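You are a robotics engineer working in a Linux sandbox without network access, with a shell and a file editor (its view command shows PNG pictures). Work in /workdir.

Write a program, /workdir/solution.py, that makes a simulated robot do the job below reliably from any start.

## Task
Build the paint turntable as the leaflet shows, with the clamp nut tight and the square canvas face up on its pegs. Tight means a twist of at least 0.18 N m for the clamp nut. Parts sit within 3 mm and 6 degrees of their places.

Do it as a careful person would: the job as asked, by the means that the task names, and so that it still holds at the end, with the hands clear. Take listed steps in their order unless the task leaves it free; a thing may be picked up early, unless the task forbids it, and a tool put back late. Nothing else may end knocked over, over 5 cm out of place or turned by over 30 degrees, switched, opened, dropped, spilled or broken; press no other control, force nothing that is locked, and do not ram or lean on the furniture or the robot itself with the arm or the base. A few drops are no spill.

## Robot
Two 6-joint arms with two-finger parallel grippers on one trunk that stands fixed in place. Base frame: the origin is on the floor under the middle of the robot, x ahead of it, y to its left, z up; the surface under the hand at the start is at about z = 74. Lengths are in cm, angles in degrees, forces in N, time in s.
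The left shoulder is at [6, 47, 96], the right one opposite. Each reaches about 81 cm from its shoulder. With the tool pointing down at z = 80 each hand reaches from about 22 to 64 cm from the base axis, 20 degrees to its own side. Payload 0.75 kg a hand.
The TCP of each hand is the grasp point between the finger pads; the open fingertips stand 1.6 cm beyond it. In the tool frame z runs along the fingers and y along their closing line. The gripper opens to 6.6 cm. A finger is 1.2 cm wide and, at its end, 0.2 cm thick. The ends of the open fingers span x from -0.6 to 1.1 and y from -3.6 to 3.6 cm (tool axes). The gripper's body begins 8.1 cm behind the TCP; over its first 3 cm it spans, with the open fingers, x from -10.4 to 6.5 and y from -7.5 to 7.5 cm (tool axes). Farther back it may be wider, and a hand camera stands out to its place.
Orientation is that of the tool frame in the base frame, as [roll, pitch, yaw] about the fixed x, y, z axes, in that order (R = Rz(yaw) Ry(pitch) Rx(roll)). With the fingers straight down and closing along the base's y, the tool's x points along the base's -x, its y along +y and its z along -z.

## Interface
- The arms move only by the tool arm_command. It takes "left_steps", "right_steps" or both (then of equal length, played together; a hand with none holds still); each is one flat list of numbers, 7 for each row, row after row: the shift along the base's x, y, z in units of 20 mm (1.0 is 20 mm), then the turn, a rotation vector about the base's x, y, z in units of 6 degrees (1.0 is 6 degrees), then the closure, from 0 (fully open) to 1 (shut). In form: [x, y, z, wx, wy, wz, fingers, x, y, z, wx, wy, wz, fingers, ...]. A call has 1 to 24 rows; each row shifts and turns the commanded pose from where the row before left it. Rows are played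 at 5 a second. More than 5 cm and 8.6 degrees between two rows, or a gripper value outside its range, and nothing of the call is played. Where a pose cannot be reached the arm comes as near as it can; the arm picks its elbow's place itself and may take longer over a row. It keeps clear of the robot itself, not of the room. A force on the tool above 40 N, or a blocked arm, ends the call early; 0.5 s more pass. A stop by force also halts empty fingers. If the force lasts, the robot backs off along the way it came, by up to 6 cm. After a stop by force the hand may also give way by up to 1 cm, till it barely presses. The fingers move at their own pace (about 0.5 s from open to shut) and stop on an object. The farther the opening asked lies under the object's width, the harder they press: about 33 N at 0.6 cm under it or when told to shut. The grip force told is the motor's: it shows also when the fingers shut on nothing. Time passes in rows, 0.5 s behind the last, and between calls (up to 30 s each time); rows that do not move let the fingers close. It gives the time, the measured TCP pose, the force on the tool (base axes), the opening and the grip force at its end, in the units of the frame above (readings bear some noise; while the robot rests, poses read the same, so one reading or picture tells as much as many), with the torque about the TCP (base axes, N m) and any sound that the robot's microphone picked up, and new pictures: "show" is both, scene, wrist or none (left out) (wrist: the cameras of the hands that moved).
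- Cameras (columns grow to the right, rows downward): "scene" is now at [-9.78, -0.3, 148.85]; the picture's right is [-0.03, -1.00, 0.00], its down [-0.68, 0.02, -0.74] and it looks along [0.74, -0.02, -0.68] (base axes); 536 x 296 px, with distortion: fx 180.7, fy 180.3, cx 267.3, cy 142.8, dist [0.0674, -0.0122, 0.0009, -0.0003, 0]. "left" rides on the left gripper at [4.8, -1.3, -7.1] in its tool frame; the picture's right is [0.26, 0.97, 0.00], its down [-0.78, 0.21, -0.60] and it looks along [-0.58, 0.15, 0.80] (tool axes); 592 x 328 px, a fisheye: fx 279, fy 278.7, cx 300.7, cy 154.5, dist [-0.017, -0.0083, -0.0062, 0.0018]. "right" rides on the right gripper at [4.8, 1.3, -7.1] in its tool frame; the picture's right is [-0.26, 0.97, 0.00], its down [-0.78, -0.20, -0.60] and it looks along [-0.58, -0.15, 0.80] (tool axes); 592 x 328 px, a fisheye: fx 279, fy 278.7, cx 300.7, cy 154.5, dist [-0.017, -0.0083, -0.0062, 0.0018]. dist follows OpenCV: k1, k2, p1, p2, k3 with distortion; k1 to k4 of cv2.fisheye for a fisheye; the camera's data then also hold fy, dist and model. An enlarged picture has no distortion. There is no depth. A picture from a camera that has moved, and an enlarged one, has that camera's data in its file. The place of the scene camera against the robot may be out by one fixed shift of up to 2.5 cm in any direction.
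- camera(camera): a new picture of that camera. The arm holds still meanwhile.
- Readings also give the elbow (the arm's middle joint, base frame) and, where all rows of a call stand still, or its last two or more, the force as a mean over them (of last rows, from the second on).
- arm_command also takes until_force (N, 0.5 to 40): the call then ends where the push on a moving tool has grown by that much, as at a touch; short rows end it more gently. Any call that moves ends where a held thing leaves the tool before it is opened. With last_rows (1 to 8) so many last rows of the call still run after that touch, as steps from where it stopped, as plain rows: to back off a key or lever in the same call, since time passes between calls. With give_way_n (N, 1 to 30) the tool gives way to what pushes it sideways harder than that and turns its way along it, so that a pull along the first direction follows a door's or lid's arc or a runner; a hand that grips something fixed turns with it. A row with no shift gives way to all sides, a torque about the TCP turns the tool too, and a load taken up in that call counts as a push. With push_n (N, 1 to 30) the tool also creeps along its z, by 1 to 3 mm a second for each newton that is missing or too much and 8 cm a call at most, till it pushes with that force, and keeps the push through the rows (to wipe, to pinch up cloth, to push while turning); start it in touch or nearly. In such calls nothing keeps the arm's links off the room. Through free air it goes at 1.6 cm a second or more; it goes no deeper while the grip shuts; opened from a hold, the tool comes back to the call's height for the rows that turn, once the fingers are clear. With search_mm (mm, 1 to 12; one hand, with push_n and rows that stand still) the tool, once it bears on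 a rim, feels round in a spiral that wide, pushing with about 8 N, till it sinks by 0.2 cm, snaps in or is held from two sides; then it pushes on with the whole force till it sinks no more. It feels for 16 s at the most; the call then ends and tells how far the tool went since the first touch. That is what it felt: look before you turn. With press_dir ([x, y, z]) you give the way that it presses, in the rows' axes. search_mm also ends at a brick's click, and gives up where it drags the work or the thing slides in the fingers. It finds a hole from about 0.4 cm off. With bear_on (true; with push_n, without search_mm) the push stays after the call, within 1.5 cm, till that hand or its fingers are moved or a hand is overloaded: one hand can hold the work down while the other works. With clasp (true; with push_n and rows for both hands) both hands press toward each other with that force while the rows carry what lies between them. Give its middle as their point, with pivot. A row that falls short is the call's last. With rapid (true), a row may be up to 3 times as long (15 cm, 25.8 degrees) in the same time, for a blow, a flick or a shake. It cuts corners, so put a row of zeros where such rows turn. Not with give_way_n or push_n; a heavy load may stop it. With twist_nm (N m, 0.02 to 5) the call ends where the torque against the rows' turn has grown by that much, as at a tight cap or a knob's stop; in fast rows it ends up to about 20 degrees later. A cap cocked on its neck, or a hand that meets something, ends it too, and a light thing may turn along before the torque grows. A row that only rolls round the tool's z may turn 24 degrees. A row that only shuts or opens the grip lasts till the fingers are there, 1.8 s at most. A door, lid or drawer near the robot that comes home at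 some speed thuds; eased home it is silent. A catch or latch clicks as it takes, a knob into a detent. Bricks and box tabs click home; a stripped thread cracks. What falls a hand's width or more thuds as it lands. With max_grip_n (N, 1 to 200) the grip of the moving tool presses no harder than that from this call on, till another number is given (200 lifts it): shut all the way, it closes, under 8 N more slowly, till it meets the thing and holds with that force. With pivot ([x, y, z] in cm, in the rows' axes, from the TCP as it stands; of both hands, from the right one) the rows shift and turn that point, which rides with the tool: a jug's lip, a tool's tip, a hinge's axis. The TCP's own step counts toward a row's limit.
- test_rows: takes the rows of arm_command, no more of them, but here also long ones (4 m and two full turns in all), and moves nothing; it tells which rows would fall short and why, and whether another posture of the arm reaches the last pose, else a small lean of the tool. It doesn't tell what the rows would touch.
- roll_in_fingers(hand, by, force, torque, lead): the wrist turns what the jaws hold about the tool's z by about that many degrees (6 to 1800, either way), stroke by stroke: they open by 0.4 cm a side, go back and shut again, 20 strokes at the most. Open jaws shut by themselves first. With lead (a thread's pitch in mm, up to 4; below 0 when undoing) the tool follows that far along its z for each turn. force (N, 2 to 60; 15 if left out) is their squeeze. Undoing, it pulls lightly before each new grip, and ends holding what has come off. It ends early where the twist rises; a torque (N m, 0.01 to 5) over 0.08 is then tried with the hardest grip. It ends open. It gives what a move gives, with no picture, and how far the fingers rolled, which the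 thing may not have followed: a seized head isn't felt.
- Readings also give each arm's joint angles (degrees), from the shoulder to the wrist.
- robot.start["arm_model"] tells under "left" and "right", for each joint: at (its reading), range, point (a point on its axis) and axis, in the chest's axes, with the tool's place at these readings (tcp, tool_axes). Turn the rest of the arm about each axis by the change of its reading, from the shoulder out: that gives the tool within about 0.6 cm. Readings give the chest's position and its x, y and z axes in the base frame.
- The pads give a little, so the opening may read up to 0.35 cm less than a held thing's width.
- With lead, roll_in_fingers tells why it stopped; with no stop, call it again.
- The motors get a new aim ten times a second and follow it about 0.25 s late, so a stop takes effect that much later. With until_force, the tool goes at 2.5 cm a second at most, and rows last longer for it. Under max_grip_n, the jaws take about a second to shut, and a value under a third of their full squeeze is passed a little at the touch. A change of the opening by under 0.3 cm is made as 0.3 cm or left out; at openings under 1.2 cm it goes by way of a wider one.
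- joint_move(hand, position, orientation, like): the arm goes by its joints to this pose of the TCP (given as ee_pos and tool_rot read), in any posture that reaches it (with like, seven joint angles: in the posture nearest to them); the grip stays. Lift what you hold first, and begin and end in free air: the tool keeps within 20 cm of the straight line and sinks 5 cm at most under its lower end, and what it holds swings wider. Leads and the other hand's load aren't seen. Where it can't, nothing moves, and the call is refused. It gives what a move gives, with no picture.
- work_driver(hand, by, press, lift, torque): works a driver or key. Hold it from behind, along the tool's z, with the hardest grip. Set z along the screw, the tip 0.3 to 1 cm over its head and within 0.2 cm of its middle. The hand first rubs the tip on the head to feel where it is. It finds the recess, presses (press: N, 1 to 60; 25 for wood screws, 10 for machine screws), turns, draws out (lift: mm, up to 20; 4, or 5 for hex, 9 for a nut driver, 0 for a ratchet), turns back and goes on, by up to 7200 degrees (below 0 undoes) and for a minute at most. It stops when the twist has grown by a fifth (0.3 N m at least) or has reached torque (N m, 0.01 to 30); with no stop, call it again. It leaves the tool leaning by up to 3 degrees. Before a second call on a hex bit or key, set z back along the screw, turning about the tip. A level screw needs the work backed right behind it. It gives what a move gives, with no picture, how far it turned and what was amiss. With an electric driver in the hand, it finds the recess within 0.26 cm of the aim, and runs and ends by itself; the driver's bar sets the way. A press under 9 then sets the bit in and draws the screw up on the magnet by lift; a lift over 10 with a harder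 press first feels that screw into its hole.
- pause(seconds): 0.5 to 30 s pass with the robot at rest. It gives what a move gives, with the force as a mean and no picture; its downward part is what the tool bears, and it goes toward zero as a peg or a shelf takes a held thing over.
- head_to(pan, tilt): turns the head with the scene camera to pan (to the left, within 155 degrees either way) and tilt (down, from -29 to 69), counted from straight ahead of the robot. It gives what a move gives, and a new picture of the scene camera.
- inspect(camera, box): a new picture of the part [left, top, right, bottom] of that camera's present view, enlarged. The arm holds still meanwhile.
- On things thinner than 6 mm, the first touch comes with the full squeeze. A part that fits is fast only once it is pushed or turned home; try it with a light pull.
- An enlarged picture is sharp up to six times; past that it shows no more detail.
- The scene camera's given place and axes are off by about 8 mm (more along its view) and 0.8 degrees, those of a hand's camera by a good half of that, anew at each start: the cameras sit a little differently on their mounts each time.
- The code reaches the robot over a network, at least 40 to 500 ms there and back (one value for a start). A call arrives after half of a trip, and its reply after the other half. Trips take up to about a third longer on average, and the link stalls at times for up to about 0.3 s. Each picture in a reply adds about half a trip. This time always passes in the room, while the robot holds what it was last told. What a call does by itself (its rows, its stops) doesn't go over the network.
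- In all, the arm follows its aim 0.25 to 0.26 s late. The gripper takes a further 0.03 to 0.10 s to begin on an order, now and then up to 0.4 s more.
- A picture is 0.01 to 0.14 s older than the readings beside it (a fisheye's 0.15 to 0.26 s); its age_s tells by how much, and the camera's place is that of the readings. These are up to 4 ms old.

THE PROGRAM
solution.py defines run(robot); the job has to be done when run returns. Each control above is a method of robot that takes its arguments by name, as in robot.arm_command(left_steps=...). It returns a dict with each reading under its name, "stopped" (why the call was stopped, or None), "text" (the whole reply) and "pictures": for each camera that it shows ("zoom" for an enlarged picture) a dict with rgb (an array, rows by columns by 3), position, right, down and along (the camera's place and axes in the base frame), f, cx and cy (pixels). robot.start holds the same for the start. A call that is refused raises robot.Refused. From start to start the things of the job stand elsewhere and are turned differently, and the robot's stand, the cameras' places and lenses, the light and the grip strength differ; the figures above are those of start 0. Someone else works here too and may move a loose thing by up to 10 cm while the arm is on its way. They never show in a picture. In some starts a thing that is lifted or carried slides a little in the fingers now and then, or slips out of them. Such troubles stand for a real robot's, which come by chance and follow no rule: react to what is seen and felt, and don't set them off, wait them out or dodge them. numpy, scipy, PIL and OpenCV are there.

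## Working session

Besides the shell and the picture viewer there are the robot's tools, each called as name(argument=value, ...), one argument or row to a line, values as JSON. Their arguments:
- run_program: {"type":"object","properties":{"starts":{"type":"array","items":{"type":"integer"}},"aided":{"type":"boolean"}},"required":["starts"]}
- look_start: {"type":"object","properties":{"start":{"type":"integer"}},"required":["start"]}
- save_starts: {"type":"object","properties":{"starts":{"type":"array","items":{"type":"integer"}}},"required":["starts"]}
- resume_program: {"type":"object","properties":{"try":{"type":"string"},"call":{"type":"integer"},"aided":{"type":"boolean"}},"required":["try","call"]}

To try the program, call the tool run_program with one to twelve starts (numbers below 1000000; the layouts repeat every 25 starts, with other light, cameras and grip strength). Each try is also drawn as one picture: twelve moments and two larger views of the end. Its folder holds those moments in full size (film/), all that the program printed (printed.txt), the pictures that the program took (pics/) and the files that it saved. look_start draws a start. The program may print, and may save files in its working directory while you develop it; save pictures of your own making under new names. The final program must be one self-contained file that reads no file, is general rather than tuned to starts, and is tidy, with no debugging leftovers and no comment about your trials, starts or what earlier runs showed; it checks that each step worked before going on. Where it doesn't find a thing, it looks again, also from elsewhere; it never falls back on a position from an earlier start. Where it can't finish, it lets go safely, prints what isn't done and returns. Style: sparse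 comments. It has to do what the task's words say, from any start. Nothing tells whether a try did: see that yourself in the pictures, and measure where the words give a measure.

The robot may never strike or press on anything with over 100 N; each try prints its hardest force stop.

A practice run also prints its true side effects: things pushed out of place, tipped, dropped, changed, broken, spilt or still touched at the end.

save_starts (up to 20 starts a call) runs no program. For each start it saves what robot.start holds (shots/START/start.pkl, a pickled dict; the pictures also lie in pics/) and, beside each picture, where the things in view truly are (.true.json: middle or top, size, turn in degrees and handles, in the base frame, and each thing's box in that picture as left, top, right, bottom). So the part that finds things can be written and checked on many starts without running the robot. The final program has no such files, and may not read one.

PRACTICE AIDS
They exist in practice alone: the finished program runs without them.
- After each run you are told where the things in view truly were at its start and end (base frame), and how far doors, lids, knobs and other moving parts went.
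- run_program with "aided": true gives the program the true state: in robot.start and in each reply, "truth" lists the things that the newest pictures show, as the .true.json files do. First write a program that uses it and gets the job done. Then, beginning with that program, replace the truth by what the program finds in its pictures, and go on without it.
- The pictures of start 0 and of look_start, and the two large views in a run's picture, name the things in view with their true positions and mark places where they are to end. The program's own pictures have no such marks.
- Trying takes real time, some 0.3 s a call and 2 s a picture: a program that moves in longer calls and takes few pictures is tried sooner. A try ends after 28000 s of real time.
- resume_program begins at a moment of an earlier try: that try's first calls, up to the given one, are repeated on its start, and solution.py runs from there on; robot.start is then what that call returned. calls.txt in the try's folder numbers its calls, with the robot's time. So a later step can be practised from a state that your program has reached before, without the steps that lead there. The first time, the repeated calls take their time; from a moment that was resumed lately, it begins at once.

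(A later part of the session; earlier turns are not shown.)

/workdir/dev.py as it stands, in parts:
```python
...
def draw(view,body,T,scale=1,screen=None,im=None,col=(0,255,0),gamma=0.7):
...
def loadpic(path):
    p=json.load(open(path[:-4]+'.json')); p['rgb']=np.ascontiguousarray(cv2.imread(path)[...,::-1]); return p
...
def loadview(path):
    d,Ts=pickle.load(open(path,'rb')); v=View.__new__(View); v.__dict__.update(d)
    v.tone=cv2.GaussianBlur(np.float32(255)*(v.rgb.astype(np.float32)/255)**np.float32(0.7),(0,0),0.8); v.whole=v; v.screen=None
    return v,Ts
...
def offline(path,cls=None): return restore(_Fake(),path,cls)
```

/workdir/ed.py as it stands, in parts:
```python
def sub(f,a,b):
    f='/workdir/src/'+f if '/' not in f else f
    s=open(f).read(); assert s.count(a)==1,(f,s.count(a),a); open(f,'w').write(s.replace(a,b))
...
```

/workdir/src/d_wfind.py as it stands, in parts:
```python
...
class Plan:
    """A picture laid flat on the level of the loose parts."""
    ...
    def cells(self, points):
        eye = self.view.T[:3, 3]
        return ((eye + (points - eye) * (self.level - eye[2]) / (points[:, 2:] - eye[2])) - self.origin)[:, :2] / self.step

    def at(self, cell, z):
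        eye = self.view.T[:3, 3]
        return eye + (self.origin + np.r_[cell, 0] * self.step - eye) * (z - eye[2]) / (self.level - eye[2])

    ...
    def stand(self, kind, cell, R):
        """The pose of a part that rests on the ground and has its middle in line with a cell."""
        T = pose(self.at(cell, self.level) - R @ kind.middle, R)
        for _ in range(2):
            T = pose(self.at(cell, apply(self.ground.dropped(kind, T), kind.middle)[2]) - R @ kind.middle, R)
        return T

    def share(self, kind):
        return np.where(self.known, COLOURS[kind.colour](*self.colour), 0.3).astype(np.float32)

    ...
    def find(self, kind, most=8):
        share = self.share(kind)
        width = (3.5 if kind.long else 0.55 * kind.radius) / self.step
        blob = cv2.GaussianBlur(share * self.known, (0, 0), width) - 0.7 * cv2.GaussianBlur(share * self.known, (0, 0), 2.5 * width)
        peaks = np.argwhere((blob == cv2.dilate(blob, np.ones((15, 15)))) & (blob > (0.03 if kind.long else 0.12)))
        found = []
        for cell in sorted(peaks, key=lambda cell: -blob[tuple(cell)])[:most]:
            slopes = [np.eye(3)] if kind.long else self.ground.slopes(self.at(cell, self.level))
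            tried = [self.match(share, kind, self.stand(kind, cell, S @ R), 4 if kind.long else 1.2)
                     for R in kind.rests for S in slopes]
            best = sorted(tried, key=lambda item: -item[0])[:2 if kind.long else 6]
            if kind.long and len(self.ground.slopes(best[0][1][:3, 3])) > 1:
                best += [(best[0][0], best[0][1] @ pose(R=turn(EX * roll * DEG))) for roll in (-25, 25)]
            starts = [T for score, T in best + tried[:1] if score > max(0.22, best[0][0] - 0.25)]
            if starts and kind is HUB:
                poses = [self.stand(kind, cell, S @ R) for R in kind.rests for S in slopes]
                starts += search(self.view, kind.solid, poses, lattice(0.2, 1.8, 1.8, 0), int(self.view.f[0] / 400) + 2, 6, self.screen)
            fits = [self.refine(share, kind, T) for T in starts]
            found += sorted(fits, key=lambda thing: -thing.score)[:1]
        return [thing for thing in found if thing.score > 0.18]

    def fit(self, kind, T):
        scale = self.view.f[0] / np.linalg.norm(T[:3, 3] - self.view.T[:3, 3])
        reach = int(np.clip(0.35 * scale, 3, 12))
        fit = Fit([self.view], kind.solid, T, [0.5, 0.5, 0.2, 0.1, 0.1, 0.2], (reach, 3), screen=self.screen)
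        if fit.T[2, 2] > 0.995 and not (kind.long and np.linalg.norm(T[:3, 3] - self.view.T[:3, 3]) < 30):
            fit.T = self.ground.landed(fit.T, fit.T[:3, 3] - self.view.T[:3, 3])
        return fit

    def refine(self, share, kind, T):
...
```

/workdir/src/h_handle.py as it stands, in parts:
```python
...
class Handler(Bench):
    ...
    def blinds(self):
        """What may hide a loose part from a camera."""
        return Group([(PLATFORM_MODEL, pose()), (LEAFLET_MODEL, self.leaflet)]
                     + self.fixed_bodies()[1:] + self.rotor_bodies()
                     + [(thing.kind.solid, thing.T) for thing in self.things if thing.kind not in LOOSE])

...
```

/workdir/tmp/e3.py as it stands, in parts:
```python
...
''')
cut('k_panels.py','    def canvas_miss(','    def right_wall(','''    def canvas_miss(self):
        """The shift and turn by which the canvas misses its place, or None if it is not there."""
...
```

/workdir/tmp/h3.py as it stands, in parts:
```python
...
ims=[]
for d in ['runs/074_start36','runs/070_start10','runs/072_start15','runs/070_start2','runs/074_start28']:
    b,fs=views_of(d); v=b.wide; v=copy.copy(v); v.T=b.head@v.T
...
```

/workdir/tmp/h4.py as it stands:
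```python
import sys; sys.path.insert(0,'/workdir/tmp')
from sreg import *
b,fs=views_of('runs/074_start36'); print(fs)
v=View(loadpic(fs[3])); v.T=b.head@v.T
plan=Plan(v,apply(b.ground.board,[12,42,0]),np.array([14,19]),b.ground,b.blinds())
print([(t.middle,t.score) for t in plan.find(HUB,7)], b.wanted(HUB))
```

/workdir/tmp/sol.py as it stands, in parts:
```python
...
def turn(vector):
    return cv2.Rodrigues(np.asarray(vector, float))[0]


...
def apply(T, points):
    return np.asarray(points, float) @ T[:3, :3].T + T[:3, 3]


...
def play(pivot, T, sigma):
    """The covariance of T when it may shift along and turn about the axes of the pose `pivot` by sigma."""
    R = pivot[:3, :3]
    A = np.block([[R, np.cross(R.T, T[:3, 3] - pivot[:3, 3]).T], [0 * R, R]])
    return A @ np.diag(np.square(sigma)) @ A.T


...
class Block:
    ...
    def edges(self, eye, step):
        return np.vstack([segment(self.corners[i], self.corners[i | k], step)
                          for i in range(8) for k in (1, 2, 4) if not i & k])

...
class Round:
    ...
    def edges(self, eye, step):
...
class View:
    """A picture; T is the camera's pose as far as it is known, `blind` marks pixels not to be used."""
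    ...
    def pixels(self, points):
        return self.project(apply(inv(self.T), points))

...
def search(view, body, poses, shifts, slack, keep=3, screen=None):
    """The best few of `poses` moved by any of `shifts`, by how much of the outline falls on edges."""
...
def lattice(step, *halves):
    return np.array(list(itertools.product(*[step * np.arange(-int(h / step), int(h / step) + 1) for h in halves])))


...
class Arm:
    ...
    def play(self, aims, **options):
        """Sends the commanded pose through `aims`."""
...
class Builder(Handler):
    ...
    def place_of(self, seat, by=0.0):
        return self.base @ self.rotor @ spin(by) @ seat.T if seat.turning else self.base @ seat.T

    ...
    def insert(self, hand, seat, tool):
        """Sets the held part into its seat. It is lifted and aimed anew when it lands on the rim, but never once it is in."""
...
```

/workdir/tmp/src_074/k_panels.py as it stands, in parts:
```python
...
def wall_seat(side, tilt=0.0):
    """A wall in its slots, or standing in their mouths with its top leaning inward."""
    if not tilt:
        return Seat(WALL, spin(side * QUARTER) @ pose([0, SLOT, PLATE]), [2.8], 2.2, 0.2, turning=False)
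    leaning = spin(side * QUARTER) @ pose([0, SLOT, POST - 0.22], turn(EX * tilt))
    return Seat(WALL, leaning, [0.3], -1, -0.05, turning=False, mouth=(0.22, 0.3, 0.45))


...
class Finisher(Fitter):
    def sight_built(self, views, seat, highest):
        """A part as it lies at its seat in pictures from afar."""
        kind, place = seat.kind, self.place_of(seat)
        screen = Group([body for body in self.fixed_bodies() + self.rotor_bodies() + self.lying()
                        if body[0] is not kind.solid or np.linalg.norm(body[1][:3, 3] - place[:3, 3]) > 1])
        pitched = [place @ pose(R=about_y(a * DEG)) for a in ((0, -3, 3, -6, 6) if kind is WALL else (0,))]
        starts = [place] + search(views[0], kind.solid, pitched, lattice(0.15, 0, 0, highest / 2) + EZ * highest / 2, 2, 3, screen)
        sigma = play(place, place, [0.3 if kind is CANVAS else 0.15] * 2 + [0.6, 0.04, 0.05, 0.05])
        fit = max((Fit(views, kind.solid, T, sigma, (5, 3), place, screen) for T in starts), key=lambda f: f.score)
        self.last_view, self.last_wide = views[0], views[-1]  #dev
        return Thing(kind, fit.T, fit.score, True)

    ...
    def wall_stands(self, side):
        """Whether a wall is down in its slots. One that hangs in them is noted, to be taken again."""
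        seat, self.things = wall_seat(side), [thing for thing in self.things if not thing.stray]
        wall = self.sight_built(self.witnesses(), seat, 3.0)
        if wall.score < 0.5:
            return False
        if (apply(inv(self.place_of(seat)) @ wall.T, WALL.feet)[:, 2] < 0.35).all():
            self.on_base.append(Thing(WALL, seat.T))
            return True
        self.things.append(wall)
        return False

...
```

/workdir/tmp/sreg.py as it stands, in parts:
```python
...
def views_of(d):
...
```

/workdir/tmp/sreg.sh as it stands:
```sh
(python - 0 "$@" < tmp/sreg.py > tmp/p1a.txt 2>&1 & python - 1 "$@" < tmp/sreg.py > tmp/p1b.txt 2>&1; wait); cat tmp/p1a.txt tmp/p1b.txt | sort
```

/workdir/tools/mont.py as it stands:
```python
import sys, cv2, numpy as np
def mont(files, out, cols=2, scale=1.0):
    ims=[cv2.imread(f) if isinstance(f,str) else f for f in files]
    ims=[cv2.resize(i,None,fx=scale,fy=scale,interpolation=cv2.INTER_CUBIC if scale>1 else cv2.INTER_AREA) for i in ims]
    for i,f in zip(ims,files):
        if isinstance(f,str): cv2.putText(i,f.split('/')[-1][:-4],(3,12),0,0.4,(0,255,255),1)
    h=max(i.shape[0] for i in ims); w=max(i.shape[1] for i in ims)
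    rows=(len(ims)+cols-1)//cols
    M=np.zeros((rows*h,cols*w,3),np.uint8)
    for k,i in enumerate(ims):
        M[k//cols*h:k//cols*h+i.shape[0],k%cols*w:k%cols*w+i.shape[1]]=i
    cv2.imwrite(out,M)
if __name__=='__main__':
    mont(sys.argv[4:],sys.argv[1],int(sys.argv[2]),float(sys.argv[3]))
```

```bash
cd /workdir && ls runs/074_start41/dbg_766* runs/074_start44/dbg_816*; python tools/mont.py tmp/m.jpg 2 1.5 runs/074_start41/dbg_766* runs/074_start44/dbg_816*; grep -h "sight_built.*wall" runs/07[24]*/log.txt | awk '{print}' | cut -c15-150 | tail -70
```

```text
runs/074_start41/dbg_766_built33-4.jpg
runs/074_start41/dbg_766_built33-4w.jpg
runs/074_start44/dbg_816_built37-3.jpg
runs/074_start44/dbg_816_built37-3w.jpg
 920 wall [ 0.05 -0.01  0.15  0.01  0.59 -0.01] score 0.86[64.26 -4.72 81.75][([63.7, -4.1, 81.6], 90.0, 1)] 0.4s
 959 wall [ 0.08  0.07  0.28  1.38 -0.32  0.05] score 0.78[ 51.29 -17.44  81.88][([50.9, -17.0, 81.6], 0.0, 2)] 0.4s
 989 wall [-0.12 -0.07  0.1  -1.79 -0.27  0.1 ] score 0.88[51.35  8.35 81.7 ][([50.7, 8.9, 81.6], 0.0, 2)] 0.4s
 1024 wall [-0.01  0.02  0.14  0.03  0.85  0.07] score 0.87[38.6  -4.4  81.74][([38.1, -4.0, 81.6], 90.0, 1)] 0.4s
 1026 wall [-0.11 -0.06  0.12 -1.83 -0.3   0.22] score 0.91[51.34  8.37 81.72][([50.7, 8.9, 81.6], 0.0, 2)] 0.2s
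 1026 wall [-0.03  0.01  0.13 -0.02  0.86  0.03] score 0.88[38.6  -4.4  81.73][([38.1, -4.0, 81.6], 90.0, 1)] 0.2s
 1026 wall [ 0.07  0.03  0.18  1.34 -0.25  0.06] score 0.90[ 51.26 -17.45  81.78][([50.9, -17.0, 81.6], 0.0, 2)] 0.2s
 1026 wall [-0.03 -0.    0.26  1.13 -0.1   1.03] score 0.76[64.11 -4.79 81.86][([63.7, -4.1, 81.6], 90.0, 1)] 0.2s
 655 wall [0.08 0.08 0.09 0.1  0.72 0.11] score 0.83[58.93 -8.27 81.69][([58.7, -9.0, 81.6], 90.0, 2)] 0.2s
 694 wall [ 0.04 -0.03  0.04 -0.71 -0.14  0.01] score 0.81[ 46.04 -21.11  81.64][([45.8, -21.8, 81.6], 0.0, 1)] 0.6s
 725 wall [-0.11 -0.05  0.08 -1.3  -0.25  0.13] score 0.87[45.85  4.53 81.67][([45.7, 3.8, 81.6], 0.0, 1)] 0.3s
 759 wall [ 0.   -0.01  0.11 -0.35  0.73 -0.22] score 0.88[33.23 -8.27 81.71][([33.1, -9.0, 81.6], 90.0, 1)] 0.2s
 761 wall [ 0.1   0.06  0.31 -0.16 -0.09  0.04] score 0.84[46.07  4.59 81.91][([45.7, 3.8, 81.6], 0.0, 1)] 0.2s
 761 wall [ 0.01 -0.02  0.06 -0.35  0.77 -0.23] score 0.90[33.27 -8.27 81.66][([33.1, -9.0, 81.6], 90.0, 1)] 0.2s
 761 wall [-0.39  0.    0.26 -0.6   0.06 -0.25] score 0.79[ 45.6  -21.03  81.86][([45.8, -21.8, 81.6], 0.0, 1)] 0.2s
 761 wall [-0.1   0.07  0.28  0.41  0.44 -0.6 ] score 0.84[58.72 -8.26 81.88][([58.7, -9.0, 81.6], 90.0, 2)] 0.2s
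 817 wall [ 0.07 -0.03  0.13 -0.06 -0.08 -0.02] score 0.82[58.77 -8.87 81.73][([58.7, -9.1, 81.6], 90.0, 1)] 0.4s
 855 wall [-0.01 -0.    0.1  -0.67 -0.12  0.07] score 0.84[ 45.9  -21.59  81.7 ][([45.8, -21.8, 81.6], 0.0, 1)] 0.2s
 894 wall [-0.15 -0.03  0.1  -1.26 -0.45  0.31] score 0.88[45.7   4.03 81.7 ][([45.7, 3.8, 81.6], 0.0, 1)] 0.2s
 933 wall [-0.02  0.04  0.15 -0.03  0.63  0.06] score 0.88[33.11 -8.79 81.75][([33.1, -9.0, 81.6], 90.0, 1)] 0.3s
 935 wall [-0.17 -0.06  0.09 -1.13 -0.4   0.25] score 0.87[45.79  4.03 81.68][([45.7, 3.8, 81.6], 0.0, 1)] 0.2s
 935 wall [-0.05  0.01  0.02 -0.03  0.57  0.15] score 0.88[33.2  -8.81 81.62][([33.1, -9.0, 81.6], 90.0, 1)] 0.2s
 935 wall [-0.   -0.02  0.2  -0.78 -0.44  0.35] score 0.85[ 45.95 -21.57  81.8 ][([45.8, -21.8, 81.6], 0.0, 1)] 0.2s
 935 wall [-0.08  0.04 -0.    0.55  1.01  0.08] score 0.73[58.82 -8.84 81.6 ][([58.7, -9.1, 81.6], 90.0, 1)] 0.2s
 845 wall [-0.09  0.05  0.04 -0.   -0.7  -0.01] score 0.81[68.94 -9.47 81.64][([68.5, -8.9, 81.6], 90.0, 2)] 0.2s
 881 wall [ 0.04 -0.03  0.12 -1.19 -0.22 -0.01] score 0.82[ 56.24 -22.16  81.72][([55.8, -21.7, 81.6], 0.0, 1)] 0.2s
 913 wall [-0.02  0.    0.22 -1.39  0.39  0.14] score 0.83[56.4   3.49 81.82][([55.9, 3.9, 81.6], 0.0, 2)] 0.4s
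 740 wall [ 0.06 -0.04  0.11  0.   -0.72  0.01] score 0.89[63.45 -4.34 81.71][([63.6, -4.1, 81.6], 90.0, 0)] 0.1s
 793 wall [-0.05 -0.04  0.11 -1.82 -0.12 -0.03] score 0.83[ 50.49 -16.85  81.71][([50.7, -16.7, 81.6], 0.0, 2)] 0.1s
 876 wall [ 0.01 -0.01  0.17 -1.58  0.33  0.09] score 0.84[50.66  8.68 81.77][([50.7, 8.8, 81.6], 0.0, 2)] 0.1s
 917 wall [-0.1   0.01  0.23  0.65  1.19  0.75] score 0.80[37.62 -4.1  81.83][([37.9, -4.1, 81.6], 90.0, 2)] 0.1s
 923 wall [ 0.01 -0.07  0.07 -0.21  1.31 -0.03] score 0.91[37.74 -4.1  81.67][([37.9, -4.1, 81.6], 90.0, 2)] 0.1s
 925 wall [-0.02 -0.    0.19 -1.5   0.48  0.06] score 0.85[50.65  8.69 81.79][([50.7, 8.8, 81.6], 0.0, 2)] 0.1s
 925 wall [ 0.   -0.05  0.04 -0.15  1.31 -0.02] score 0.91[37.77 -4.1  81.63][([37.9, -4.1, 81.6], 90.0, 2)] 0.1s
 925 wall [-0.05 -0.02  0.15 -1.88 -0.1   0.06] score 0.89[ 50.19 -16.89  81.74][([50.4, -16.8, 81.6], 0.0, 2)] 0.1s
 925 wall [ 0.05  0.1   0.21  0.3  -0.02  0.24] score 0.85[63.28 -4.37 81.81][([63.5, -4.2, 81.6], 90.0, 2)] 0.1s
 665 wall [ 0.07 -0.08  0.11 -0.01  0.27 -0.01] score 0.83[59.04 -4.6  81.71][([58.7, -4.2, 81.6], 90.0, 1)] 0.2s
 701 wall [ 0.08 -0.01  0.07  0.49 -0.1   0.1 ] score 0.80[ 46.03 -17.2   81.67][([45.8, -16.9, 81.6], 0.0, 1)] 0.1s
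 730 wall [-0.02 -0.03  0.11 -0.45 -0.28  0.22] score 0.88[46.3   8.47 81.71][([45.7, 8.7, 81.6], 0.0, 0)] 0.1s
 766 wall [-0.15  0.1   0.31  0.82  1.19  0.67] score 0.74[33.31 -4.11 81.91][([33.1, -4.0, 81.6], 90.0, 2)] 0.2s
 772 wall [-0.12  0.09  0.27  0.74  1.21  0.6 ] score 0.75[33.34 -4.11 81.87][([33.1, -4.0, 81.6], 90.0, 2)] 0.1s
 807 wall [-0.11  0.11  0.29  0.51  0.59  0.44] score 0.76[33.28 -4.07 81.89][([33.0, -4.0, 81.6], 90.0, 1)] 0.2s
 813 wall [-0.12  0.11  0.29  0.51  0.6   0.44] score 0.76[33.28 -4.07 81.89][([33.0, -4.0, 81.6], 90.0, 1)] 0.2s
 844 wall [-0.09 -0.03  0.22  0.67  1.2   0.55] score 0.75[33.36 -4.23 81.82][([33.1, -4.2, 81.6], 90.0, 2)] 0.1s
 850 wall [-0.13 -0.02  0.28  0.8   1.18  0.64] score 0.75[33.33 -4.23 81.88][([33.1, -4.2, 81.6], 90.0, 2)] 0.1s
 889 wall [ 0.04  0.1  -0.19  0.65 -0.76  0.59] score 0.73[33.31 -4.09 81.41][([32.9, -4.0, 81.6], 90.0, 2)] 0.2s
 891 wall [-0.02 -0.04  0.11 -0.33 -0.2   0.17] score 0.88[46.33  8.47 81.71][([45.7, 8.7, 81.6], 0.0, 0)] 0.2s
 891 wall [ 0.18 -0.08 -0.26 -1.58 -1.31 -1.  ] score 0.72[33.43 -4.05 81.33][([32.9, -4.0, 81.6], 90.0, 2)] 0.2s
 891 wall [ 0.05 -0.01  0.15 -0.14 -0.12  0.08] score 0.85[ 46.01 -17.11  81.75][([45.9, -16.9, 81.6], 0.0, 0)] 0.1s
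 891 wall [-0.09  0.02  0.02  0.64  1.25  0.02] score 0.79[59.   -4.56 81.62][([58.7, -4.1, 81.6], 90.0, 1)] 0.1s
 707 wall [ 0.03 -0.01  0.11  0.04  0.91  0.03] score 0.87[63.82 -3.81 81.71][([63.7, -4.1, 81.6], 90.0, 2)] 0.2s
 750 wall [ 0.1  -0.01  0.1  -1.1  -0.2   0.09] score 0.79[ 51.07 -16.58  81.7 ][([50.9, -16.8, 81.6], 0.0, 1)] 0.2s
 783 wall [-0.13 -0.07  0.11 -1.96 -0.51  0.4 ] score 0.91[50.65  9.09 81.71][([50.7, 8.9, 81.6], 0.0, 2)] 0.1s
 816 wall [-0.12  0.09  0.24  1.05  1.29  0.85] score 0.71[38.1  -3.9  81.84][([38.1, -4.0, 81.6], 90.0, 2)] 0.1s
 822 wall [-0.12  0.07  0.23  0.95  1.23  0.81] score 0.71[38.11 -3.9  81.83][([38.1, -4.0, 81.6], 90.0, 2)] 0.1s
 859 wall [-0.12  0.1   0.26  1.09  1.22  0.84] score 0.72[38.08 -3.88 81.86][([38.1, -4.0, 81.6], 90.0, 2)] 0.1s
 865 wall [-0.14  0.04  0.24  0.34  1.3   0.3 ] score 0.89[38.1  -3.87 81.84][([38.1, -4.0, 81.6], 90.0, 2)] 0.2s
 867 wall [-0.06 -0.1   0.07 -1.77 -0.23  0.16] score 0.89[50.76  9.06 81.67][([50.7, 8.9, 81.6], 0.0, 2)] 0.1s
 867 wall [-0.13  0.1   0.23  0.93  1.27  0.79] score 0.72[38.1  -3.88 81.83][([38.1, -4.0, 81.6], 90.0, 2)] 0.1s
 867 wall [ 0.09 -0.06  0.13 -1.06 -0.15  0.03] score 0.88[ 51.06 -16.57  81.73][([50.9, -16.8, 81.6], 0.0, 1)] 0.1s
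 867 wall [ 0.04  0.09  0.09 -0.36  1.08 -0.54] score 0.82[63.86 -3.62 81.69][([63.7, -4.1, 81.6], 90.0, 2)] 0.1s
```

View /workdir/tmp/m.jpg

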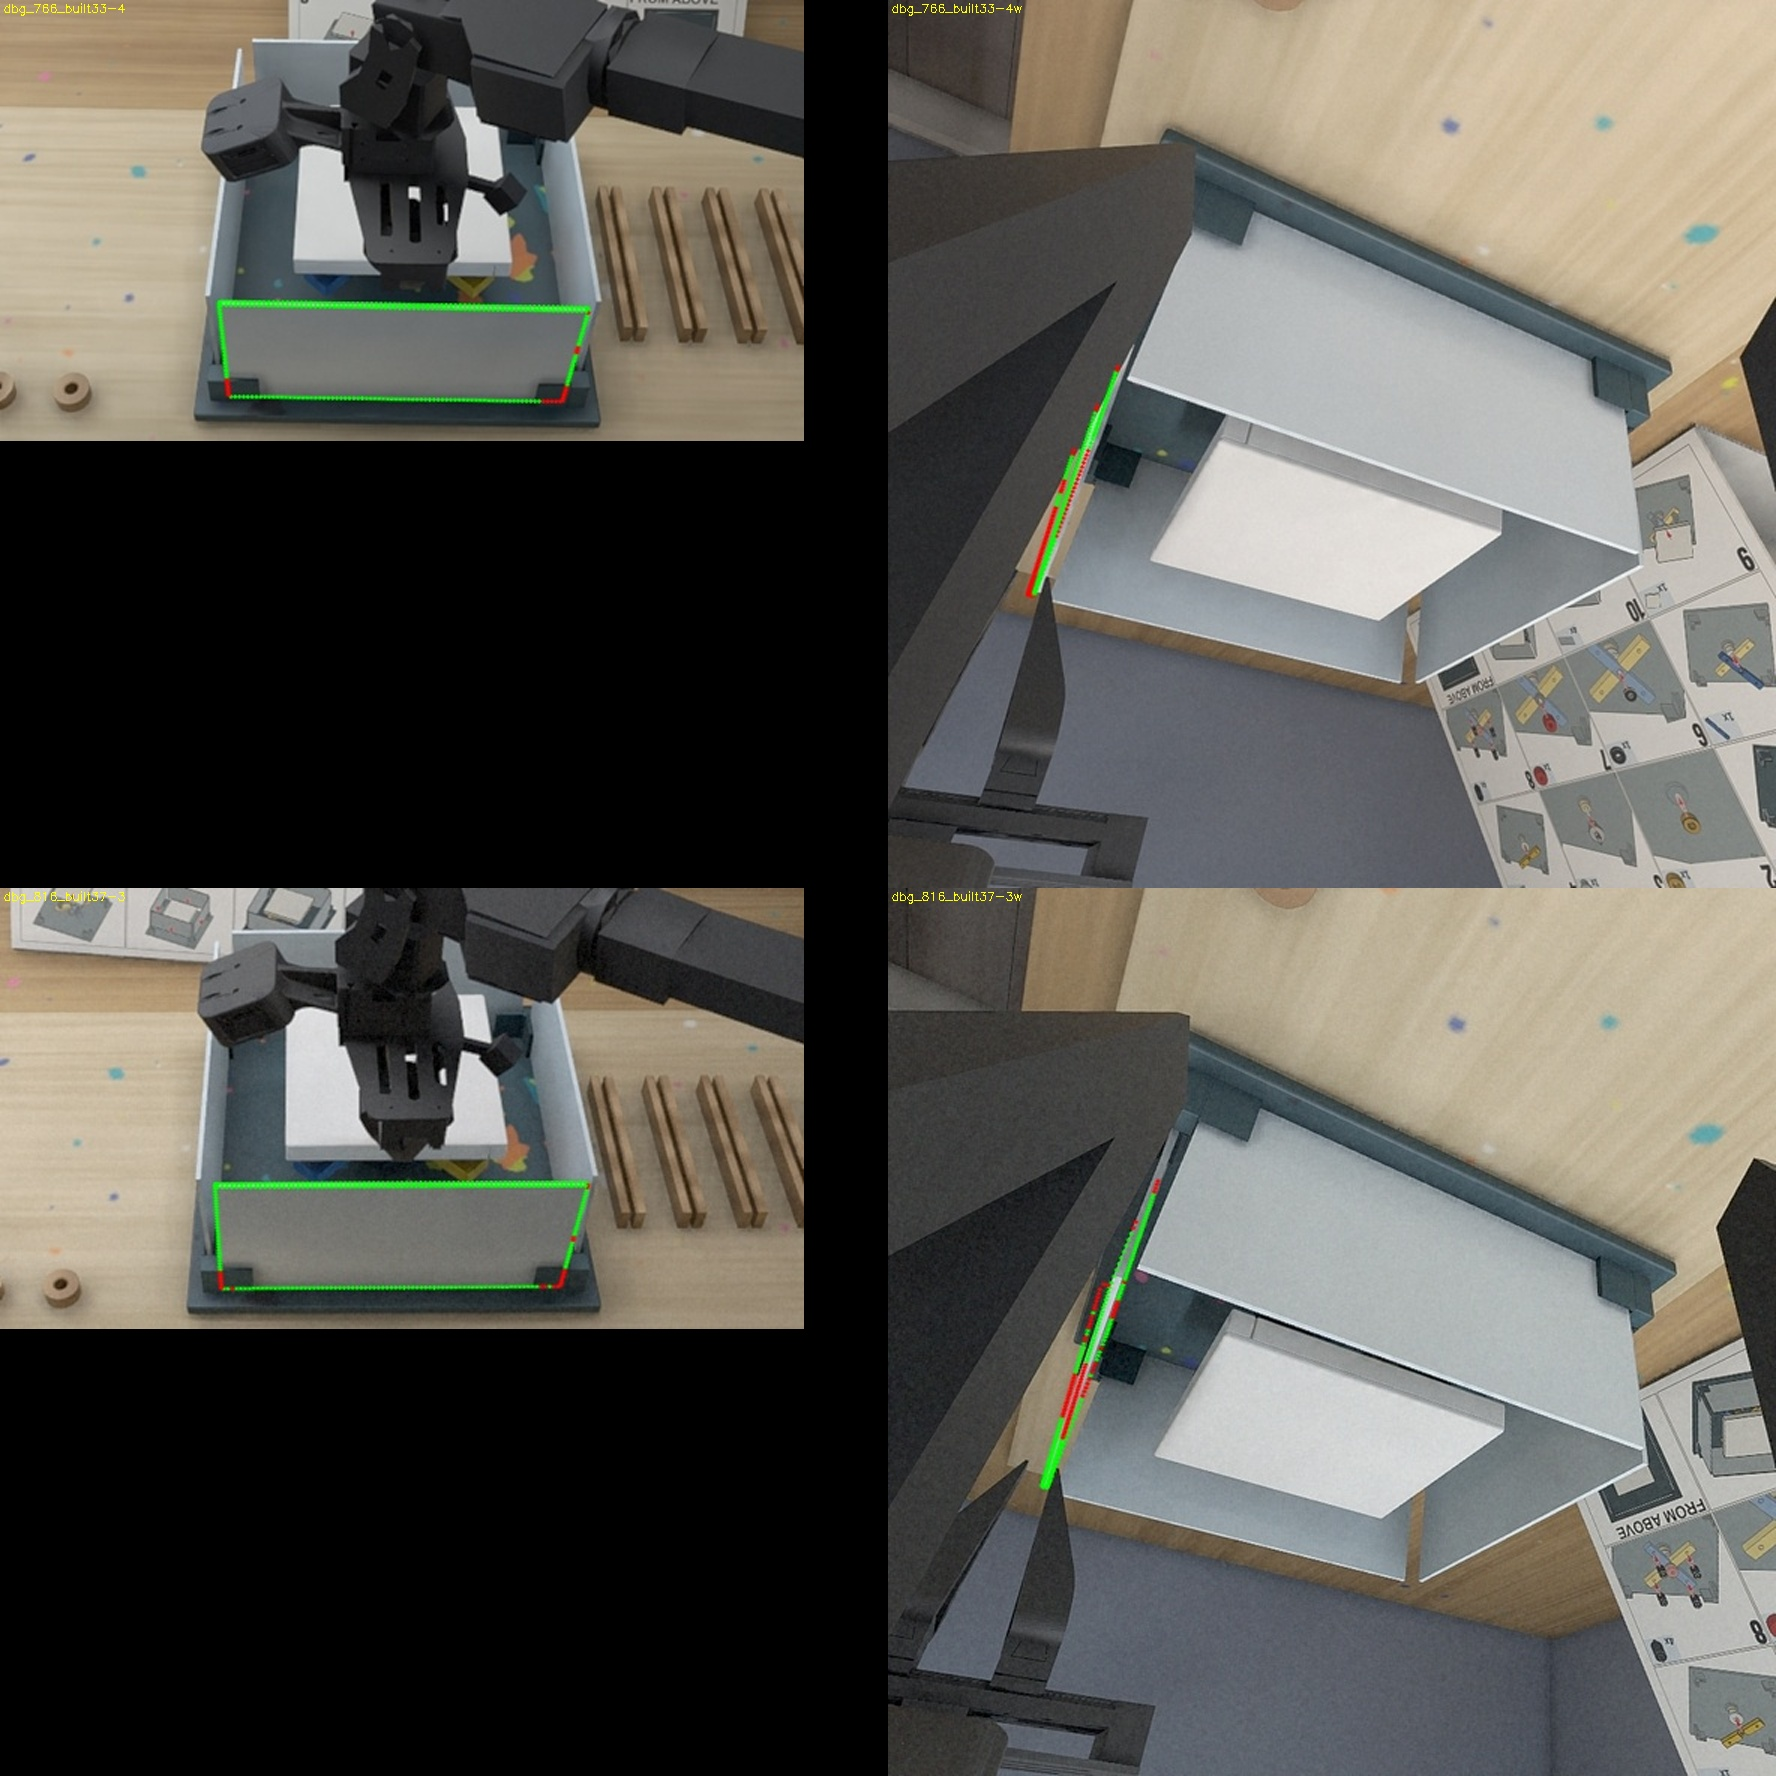

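```bash
cd /workdir && cat > tmp/e.py <<'EOF'
from ed import *
sub('k_panels.py','''        sigma = play(place, place, [0.3 if kind is CANVAS else 0.15] * 2 + [0.6, 0.04, 0.05, 0.05])
''','''        slack = {WALL: (0.15, 0.04, 0.001), CANVAS: (0.3, 0.3, 0.05), PEG: (0.15, 0.15, 0.05)}[kind]
        sigma = play(place, place, [*slack[:2], 0.6, 0.04, 0.05, slack[2]])
''')
sub('k_panels.py','[:, 2] < 0.35).all()','[:, 2] < 0.45).all()')
EOF
python - < tmp/e.py; cat > tmp/w1.py <<'EOF'
from dev import *
import re
for d in ['runs/074_start29','runs/074_start41','runs/074_start44','runs/072_start13','runs/072_start15']:
    b=offline(d+'/state_s12.pkl',Job); out=[]
    for f in sorted(glob.glob(d+'/view_*_built*w.pkl'),key=lambda f:int(f.split('view_')[1].split('_')[0])):
        w,Ts=loadview(f); v,_=loadview(f.replace('w.pkl','.pkl'))
        side=min(range(4),key=lambda k:np.linalg.norm(b.place_of(wall_seat(k))[:3,3]-Ts[0][:3,3]))
        if np.linalg.norm(b.place_of(wall_seat(side))[:3,3]-Ts[0][:3,3])>2: continue
        n=int(f.split('view_')[1].split('_')[0])
        if side!=1 and n<b.robot.n-1: continue
        t=b.sight_built([v,w],wall_seat(side),3.0)
        out.append('%d:%s %.2f'%(side,apply(inv(b.place_of(wall_seat(side)))@t.T,WALL.feet)[:,2],t.score))
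    print(d,' '.join(out))
EOF
python - < tmp/w1.py; cat >> tmp/h4.py <<'EOF'
kind=HUB; share=plan.share(kind); cell=plan.cells(np.array([[66.8,31.2,76.4]]))[0]
poses=[plan.stand(kind,cell,R) for R in kind.rests]
for T in search(v,kind.solid,poses,lattice(0.2,1.8,1.8,0),int(v.f[0]/400)+2,6,plan.screen):
    f=plan.fit(kind,T); t=plan.refine(share,kind,T); print(apply(T,kind.middle),T[:3,2],'%.2f %.2f'%(f.score,t.score),t.middle)
print(v.f)
width=0.55*kind.radius/plan.step
blob = cv2.GaussianBlur(share * plan.known, (0, 0), width) - 0.7 * cv2.GaussianBlur(share * plan.known, (0, 0), 2.5 * width)
peaks = np.argwhere((blob == cv2.dilate(blob, np.ones((15, 15)))) & (blob > 0.12))
print([(plan.at(c,plan.level),blob[tuple(c)]) for c in peaks])
EOF
python - < tmp/h4.py
```

```text
runs/074_start29 1:[0.41 0.35] 0.73 1:[ 0.11 -0.  ] 0.93 1:[0.37 0.31] 0.76 0:[0.28 0.08] 0.80 3:[ 0.36 -0.07] 0.57 2:[0.16 0.13] 0.88
runs/074_start41 1:[0.24 0.24] 0.65 1:[0.2 0.2] 0.66 1:[0.24 0.21] 0.72 1:[0.24 0.21] 0.72 1:[0.17 0.18] 0.69 1:[0.21 0.2 ] 0.66 1:[-0.25 -0.29] 0.67 2:[0.16 0.13] 0.73 0:[0.08 0.14] 0.77 1:[-0.34 -0.4 ] 0.67 3:[0.14 0.1 ] 0.62
runs/074_start44 1:[0.1 0.1] 0.85 1:[0.4  0.43] 0.66 1:[0.12 0.1 ] 0.88 1:[0.19 0.26] 0.85 3:[0.1  0.09] 0.66 1:[0.18 0.19] 0.69 0:[0.04 0.1 ] 0.88 2:[0.16 0.11] 0.87
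runs/072_start13 1:[0.15 0.13] 0.87 2:[0.23 0.14] 0.84 0:[0.07 0.15] 0.79 3:[ 0.12 -0.08] 0.54 1:[0.14 0.13] 0.87
runs/072_start15 1:[0.16 0.13] 0.87 0:[0.29 0.32] 0.74 2:[0.3  0.24] 0.65 3:[0.57 0.22] 0.59 1:[0.13 0.1 ] 0.88
['runs/074_start36/pics/066_zoom.png', 'runs/074_start36/pics/067_zoom.png', 'runs/074_start36/pics/068_zoom.png', 'runs/074_start36/pics/069_zoom.png']
[] 1
[65.83 30.46 75.82] [ 0.79 -0.14 -0.6 ] 0.54 0.16 [65.92 30.82 75.6 ]
[65.63 30.86 75.82] [ 0.79  0.14 -0.6 ] 0.50 0.14 [65.6  31.08 76.  ]
[65.63 30.66 75.82] [ 0.69  0.4  -0.6 ] 0.45 0.09 [65.7  30.86 75.77]
[65.83 30.26 75.82] [ 0.69 -0.4  -0.6 ] 0.56 0.17 [65.93 30.56 75.59]
[65.63 31.26 75.82] [ 0.51  0.61 -0.6 ] 0.51 0.14 [65.66 31.18 75.84]
[66.92 30.97 76.47] [0.89 0.16 0.42] 0.57 0.22 [66.94 31.07 76.42]
[1143.9 1143.9]
[(array([57.66, 35.24, 76.2 ]), np.float32(0.19970374)), (array([60.9 , 25.64, 76.2 ]), np.float32(0.1312985)), (array([66.66, 18.92, 76.2 ]), np.float32(0.41616124)), (array([66.66, 31.52, 76.2 ]), np.float32(0.42570487))]
```

```bash
cd /workdir && cat > tmp/h5.py <<'EOF'
import sys; sys.path.insert(0,'/workdir/tmp')
from sreg import *
b,fs=views_of('runs/074_start36')
v=View(loadpic(fs[3])); v.T=b.head@v.T
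plan=Plan(v,apply(b.ground.board,[12,42,0]),np.array([14,19]),b.ground,b.blinds())
kind=HUB; share=plan.share(kind); cell=plan.cells(np.array([[66.8,31.2,76.4]]))[0]
ims=[]
for step,slack,sh in ((20,4,0.2),(10,4,0.2),(10,2,0.12),(10,1,0.1)):
    poses=[plan.stand(kind,cell,turn(EZ*a*DEG)@turn(EX*t*DEG)) for t in (65.3,127) for a in range(0,360,step)]
    t0=time.time()
    fits=[plan.fit(kind,T) for T in search(v,kind.solid,poses,lattice(sh,1.8,1.8,0),slack,6,plan.screen)]
    print(step,slack,[(round(f.score,2),f.T[:3,2]) for f in fits],time.time()-t0)
    f=max(fits,key=lambda f:f.score)
    im=draw(v,HUB.solid,f.T,4); u=(v.pixels(apply(f.T,kind.middle))*4).astype(int); im=cv2.copyMakeBorder(im,200,200,200,200,0)
    ims.append(im[u[1]:u[1]+400,u[0]:u[0]+400])
cv2.imwrite('tmp/m.jpg',np.hstack(ims))
EOF
python - < tmp/h5.py | sed 's/np.float64//g;s/array//g'
```

```text
20 4 [((0.54), ([ 0.72, -0.13, -0.68])), ((0.5), ([ 0.8 ,  0.27, -0.54])), ((0.45), ([ 0.67,  0.45, -0.59])), ((0.56), ([ 0.68, -0.34, -0.65])), ((0.51), ([ 0.61,  0.55, -0.57])), ((0.57), ([0.9 , 0.04, 0.43]))] 0.4388468265533447
10 4 [((0.49), ([ 0.76,  0.34, -0.55])), ((0.54), ([ 0.72, -0.13, -0.68])), ((0.5), ([ 0.8 ,  0.27, -0.54])), ((0.54), ([ 0.73, -0.14, -0.67])), ((0.43), ([ 0.8 ,  0.2 , -0.57])), ((0.45), ([ 0.67,  0.45, -0.59]))] 0.7025048732757568
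10 2 [((0.48), ([ 0.8 ,  0.27, -0.54])), ((0.77), ([0.91, 0.01, 0.42])), ((0.46), ([ 0.69,  0.36, -0.63])), ((0.5), ([ 0.8 ,  0.27, -0.54])), ((0.53), ([ 0.64,  0.54, -0.55])), ((0.54), ([ 0.63,  0.54, -0.55]))] 1.2297863960266113
10 1 [((0.48), ([ 0.79,  0.28, -0.54])), ((0.5), ([ 0.77,  0.33, -0.55])), ((0.78), ([0.91, 0.01, 0.42])), ((0.53), ([ 0.65,  0.54, -0.54])), ((0.47), ([ 0.68,  0.37, -0.63])), ((0.49), ([ 0.8 ,  0.27, -0.54]))] 1.6847655773162842
```

View /workdir/tmp/m.jpg

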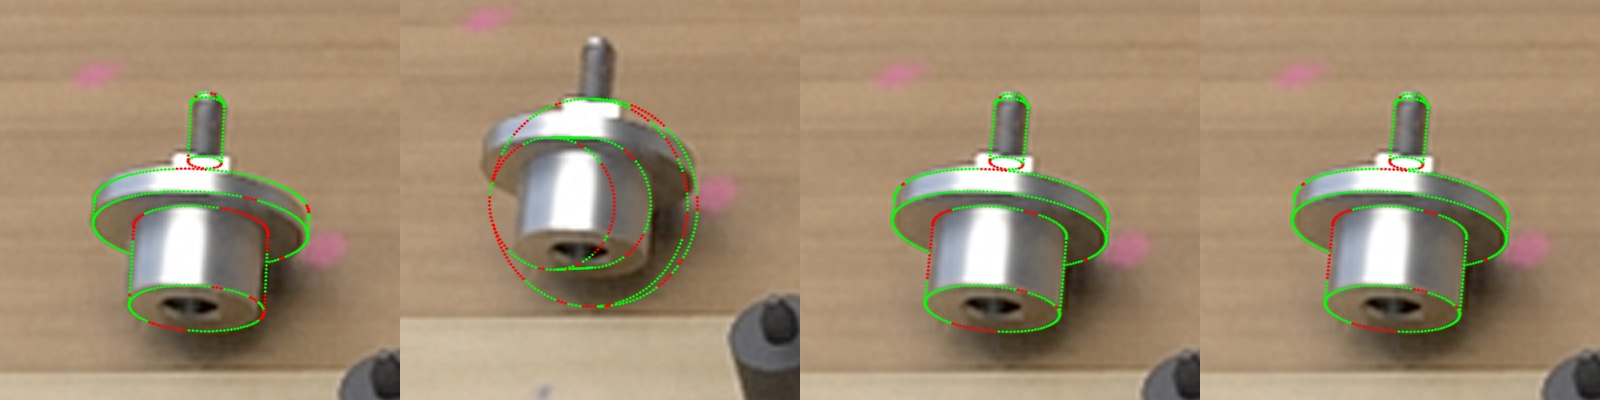

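```bash
cd /workdir && cat > tmp/e.py <<'EOF'
from ed import *
sub('d_wfind.py','''                poses = [self.stand(kind, cell, S @ R) for R in kind.rests for S in slopes]
                starts += search(self.view, kind.solid, poses, lattice(0.2, 1.8, 1.8, 0), int(self.view.f[0] / 400) + 2, 6, self.screen)
''','''                starts += self.outlined(kind, cell, slopes)
''')
sub('d_wfind.py','''    def fit(self, kind, T):
''','''    def outlined(self, kind, cell, slopes):
        """The resting poses near a cell that lay most of a part's outline on edges."""
        rests = np.array([turn(EZ * a * DEG) @ R for R in kind.rests for a in (0, 10)])
        return [T for some in np.array_split(rests, 6)
                for T in search(self.view, kind.solid, [self.stand(kind, cell, S @ R) for R in some for S in slopes],
                                lattice(0.15, 1.8, 1.8, 0), int(0.17 * self.scale(self.at(cell, self.level))) + 1, 2, self.screen)]

    def scale(self, point):
        return self.view.f[0] / np.linalg.norm(point - self.view.T[:3, 3])

    def fit(self, kind, T):
''')
sub('d_wfind.py','''        scale = self.view.f[0] / np.linalg.norm(T[:3, 3] - self.view.T[:3, 3])
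        reach = int(np.clip(0.35 * scale, 3, 12))
''','''        reach = int(np.clip(0.35 * self.scale(T[:3, 3]), 3, 12))
''')
EOF
python - < tmp/e.py; bash tmp/sreg.sh '074*' '070*6'; for s in 29 41 44; do sed -n '/checkpoint s3/,/checkpoint s4/p' runs/074_start$s/log.txt | grep "^ \*\|check_rotor" | cut -c1-160; echo; done
```

```text
070_start6 10 hub 0.50 tilt 65/65 | false hub 0.00 13s
074_start28 10 hub 0.64 tilt 0/0; washer 0.62 tilt 7/25 | false hub 0.00 11s
074_start29 10 hub 0.65 tilt 0/0; peg 0.41 tilt 1/0; peg 0.41 tilt 0/0 | false hub 0.00 8s
074_start32 10 hub 0.48 tilt 65/65 | false hub 0.00 10s
074_start36 10 hub 0.46 tilt 65/66 | false hub 0.00 11s
074_start41 10 hub 0.65 tilt 0/0 | false hub 0.00 19s
074_start44 10 hub 0.65 tilt 0/0 | false hub 0.00 20s
   check_rotor 0.81[   0.02   -0.03    2.81   -0.02   -0.4  -127.21] 0.2s
   check_rotor 0.88[  -0.05   -0.16    2.82    0.42   -0.05 -126.94] 0.4s
 * 239  blue arm [-0.43 -0.19  3.81  1.9   2.46 -0.13] 0.80 gap 2.31 [50.32 -4.47 84.61] [([50.4, -4.2, 84.6], -37.0, 3)]
   check_rotor 0.80[   0.     -0.09    2.83   -0.01    0.11 -127.26] 0.2s
 * 249  blue arm [ 0.03  0.02  1.53 -0.07  0.08  0.08] 0.81 gap 2.31 [50.74 -4.29 82.33] [([50.8, -4.0, 80.8], 53.0, 0), ([50.9, -4.0, 82.3], -37.0, 0)]
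   check_rotor 0.68[   0.04   -0.07    2.82    0.21   -0.15 -124.61] 0.1s
 * 259  blue arm [ 0.03 -0.12  0.63 -0.29  0.22 -2.84] 0.83 gap 2.31 [50.74 -4.4  81.43] [([50.8, -4.0, 80.8], 55.0, 0), ([50.9, -4.1, 81.4], -37.0, 0)]
   check_rotor 0.69[   0.07   -0.04    2.82    0.17   -0.09 -125.79] 0.2s
 * 268  blue arm [-0.04  0.04  0.93 -1.37  0.88  0.49] 0.83 gap 2.31 [50.7  -4.26 81.72] [([50.8, -4.0, 80.8], 54.0, 0), ([50.9, -3.9, 81.7], -35.0, 1)]
   check_rotor 0.69[   0.06   -0.1     2.83    0.29   -0.01 -127.69] 0.1s
 * 279  blue arm [ 0.    0.06  0.63 -0.83  0.42  1.14] 0.82 gap 2.31 [50.72 -4.24 81.42] [([50.8, -4.0, 80.8], 52.0, 0), ([50.9, -3.9, 81.4], -37.0, 1)]
   check_rotor 0.68[   0.08   -0.06    2.82    0.14    0.   -127.92] 0.1s
 * 282  blue arm [-0.05  0.    0.95 -0.71 -0.18  0.32] 0.82 gap 2.31 [50.69 -4.31 81.75] [([50.8, -4.0, 80.8], 52.0, 0), ([50.8, -4.0, 81.7], -38.0, 1)]
   check_rotor 0.65[   0.09   -0.08    2.81    0.15   -0.04 -128.59] 0.1s
 * 291  blue arm [ 0.04 -0.09  0.65 -0.9  -0.5   0.88] 0.83 gap 2.31 [50.78 -4.42 81.44] [([50.8, -4.0, 80.8], 51.0, 0), ([51.0, -4.1, 81.4], -38.0, 1)]
   check_rotor 0.69[   0.08   -0.08    2.81    0.13    0.08 -128.82] 0.2s
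 * 295  blue arm [ 0.04  0.01  0.99 -0.63 -0.82  0.75] 0.83 gap 2.31 [50.79 -4.31 81.78] [([50.9, -4.0, 80.8], 51.0, 0), ([50.9, -4.0, 81.7], -38.0, 1)]
   check_rotor 0.69[  -0.01   -0.1     2.81    0.36    0.19 -128.33] 0.1s
 * 301  blue arm [ 0.1  -0.08  0.65 -0.38 -0.81  0.  ] 0.82 gap 2.31 [50.81 -4.36 81.47] [([50.8, -3.9, 80.8], 51.0, 0), ([51.0, -4.1, 81.4], -39.0, 1)]
   check_rotor 0.70[  -0.01   -0.11    2.8     0.42    0.19 -128.16] 0.2s
 * 304  blue arm [-0.01  0.    0.9  -0.38 -0.55  0.1 ] 0.83 gap 2.31 [50.72 -4.27 81.7 ] [([50.8, -3.9, 80.8], 51.0, 0), ([50.9, -4.0, 81.7], -38.0, 1)]
   check_rotor 0.62[   0.02   -0.11    2.83    0.39    0.27 -127.89] 0.1s
 * 310  blue arm [ 0.01 -0.02  0.04 -0.2  -0.51 -0.4 ] 0.79 gap 2.31 [50.72 -4.36 80.85] [([50.9, -4.0, 80.8], 52.0, 0), ([50.9, -4.0, 80.8], -38.0, 1)]
   check_rotor 0.45[   0.01   -0.02    2.84    0.45   -0.13 -127.82] 0.2s

   check_rotor 0.86[ 0.06 -0.    2.83 -0.53 -0.2  54.29] 0.2s
   check_rotor 0.86[-0.   -0.12  2.86  0.19 -0.14 54.37] 0.2s
 * 218  blue arm [-0.26 -0.37  3.61 -1.15  0.86  0.15] 0.72 gap 2.35 [46.12 -4.71 84.49] [([45.6, -4.4, 84.4], -35.0, 1)]
   check_rotor 0.83[ 0.02 -0.08  2.84  0.03 -0.32 54.46] 0.2s
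 * 226  blue arm [ 0.03  0.12  1.56  0.44  0.58 -0.09] 0.71 gap 2.35 [46.38 -4.25 82.4 ] [([45.8, -4.0, 80.8], 54.0, 0), ([45.9, -3.9, 82.4], -36.0, 1)]
   check_rotor 0.65[ 0.03 -0.08  2.83 -0.19 -0.35 56.7 ] 0.4s
 * 236  blue arm [ 0.07 -0.09  0.62  0.32  0.69 -2.05] 0.70 gap 2.35 [46.41 -4.43 81.46] [([45.8, -4.0, 80.8], 56.0, 0), ([45.9, -4.1, 81.4], -35.0, 0)]
   check_rotor 0.64[ 0.02 -0.08  2.83 -0.14 -0.25 56.57] 0.1s
 * 241  blue arm [ 0.03 -0.06  1.   -0.18  0.95  0.05] 0.71 gap 2.35 [46.36 -4.34 81.83] [([45.8, -4.0, 80.8], 56.0, 0), ([45.8, -4.0, 81.8], -33.0, 1)]
   check_rotor 0.67[ 0.04 -0.05  2.82 -0.26 -0.05 56.  ] 0.4s
 * 247  blue arm [ 0.   -0.    0.05  0.02  1.01  0.38] 0.74 gap 2.35 [46.34 -4.36 80.89] [([45.8, -4.0, 80.8], 56.0, 0), ([45.8, -4.0, 80.8], -33.0, 1)]
   check_rotor 0.51[ 0.05 -0.03  2.84 -0.29 -0.23 56.16] 0.3s

   check_rotor 0.85[   0.05   -0.07    2.87    0.04    0.09 -151.28] 0.5s
   check_rotor 0.88[  -0.     -0.08    2.82    0.27   -0.21 -151.03] 0.2s
 * 209  blue arm [-0.1   0.14  3.85  1.76  2.47  0.14] 0.73 gap 2.31 [50.81 -3.93 84.69] [([50.8, -3.9, 84.6], -61.0, 3)]
   check_rotor 0.58[   0.05   -0.08    2.83    0.31   -0.32 -150.92] 0.1s
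 * 217  blue arm [ 0.02 -0.11  1.15  0.23 -0.55 -0.24] 0.79 gap 2.31 [50.91 -4.18 81.98] [([50.8, -4.0, 80.8], 29.0, 0), ([50.8, -4.0, 82.0], -61.0, 1)]
   check_rotor 0.53[   0.05   -0.06    2.81    0.28   -0.36 -150.88] 0.1s
 * 224  blue arm [-0.05  0.1   0.64 -0.44  1.13 -0.05] 0.80 gap 2.31 [50.85 -3.96 81.47] [([50.8, -4.0, 80.8], 29.0, 0), ([50.8, -3.9, 81.4], -61.0, 1)]
   check_rotor 0.56[   0.04   -0.09    2.81    0.19   -0.33 -151.04] 0.1s
 * 227  blue arm [-0.07  0.    0.8  -0.58  0.7  -0.52] 0.80 gap 2.31 [50.84 -4.09 81.65] [([50.8, -4.0, 80.8], 29.0, 0), ([50.8, -4.0, 81.6], -62.0, 1)]
   check_rotor 0.63[   0.09   -0.      2.8     0.41   -0.27 -150.99] 0.2s
 * 235  blue arm [-0.07  0.05  0.13 -0.37  1.01 -0.83] 0.79 gap 2.31 [50.8  -4.   80.95] [([50.8, -4.0, 80.8], 29.0, 0), ([50.8, -4.0, 80.9], -62.0, 1)]
   check_rotor 0.52[  -0.05   -0.08    2.83    0.     -0.38 -151.19] 0.2s
```

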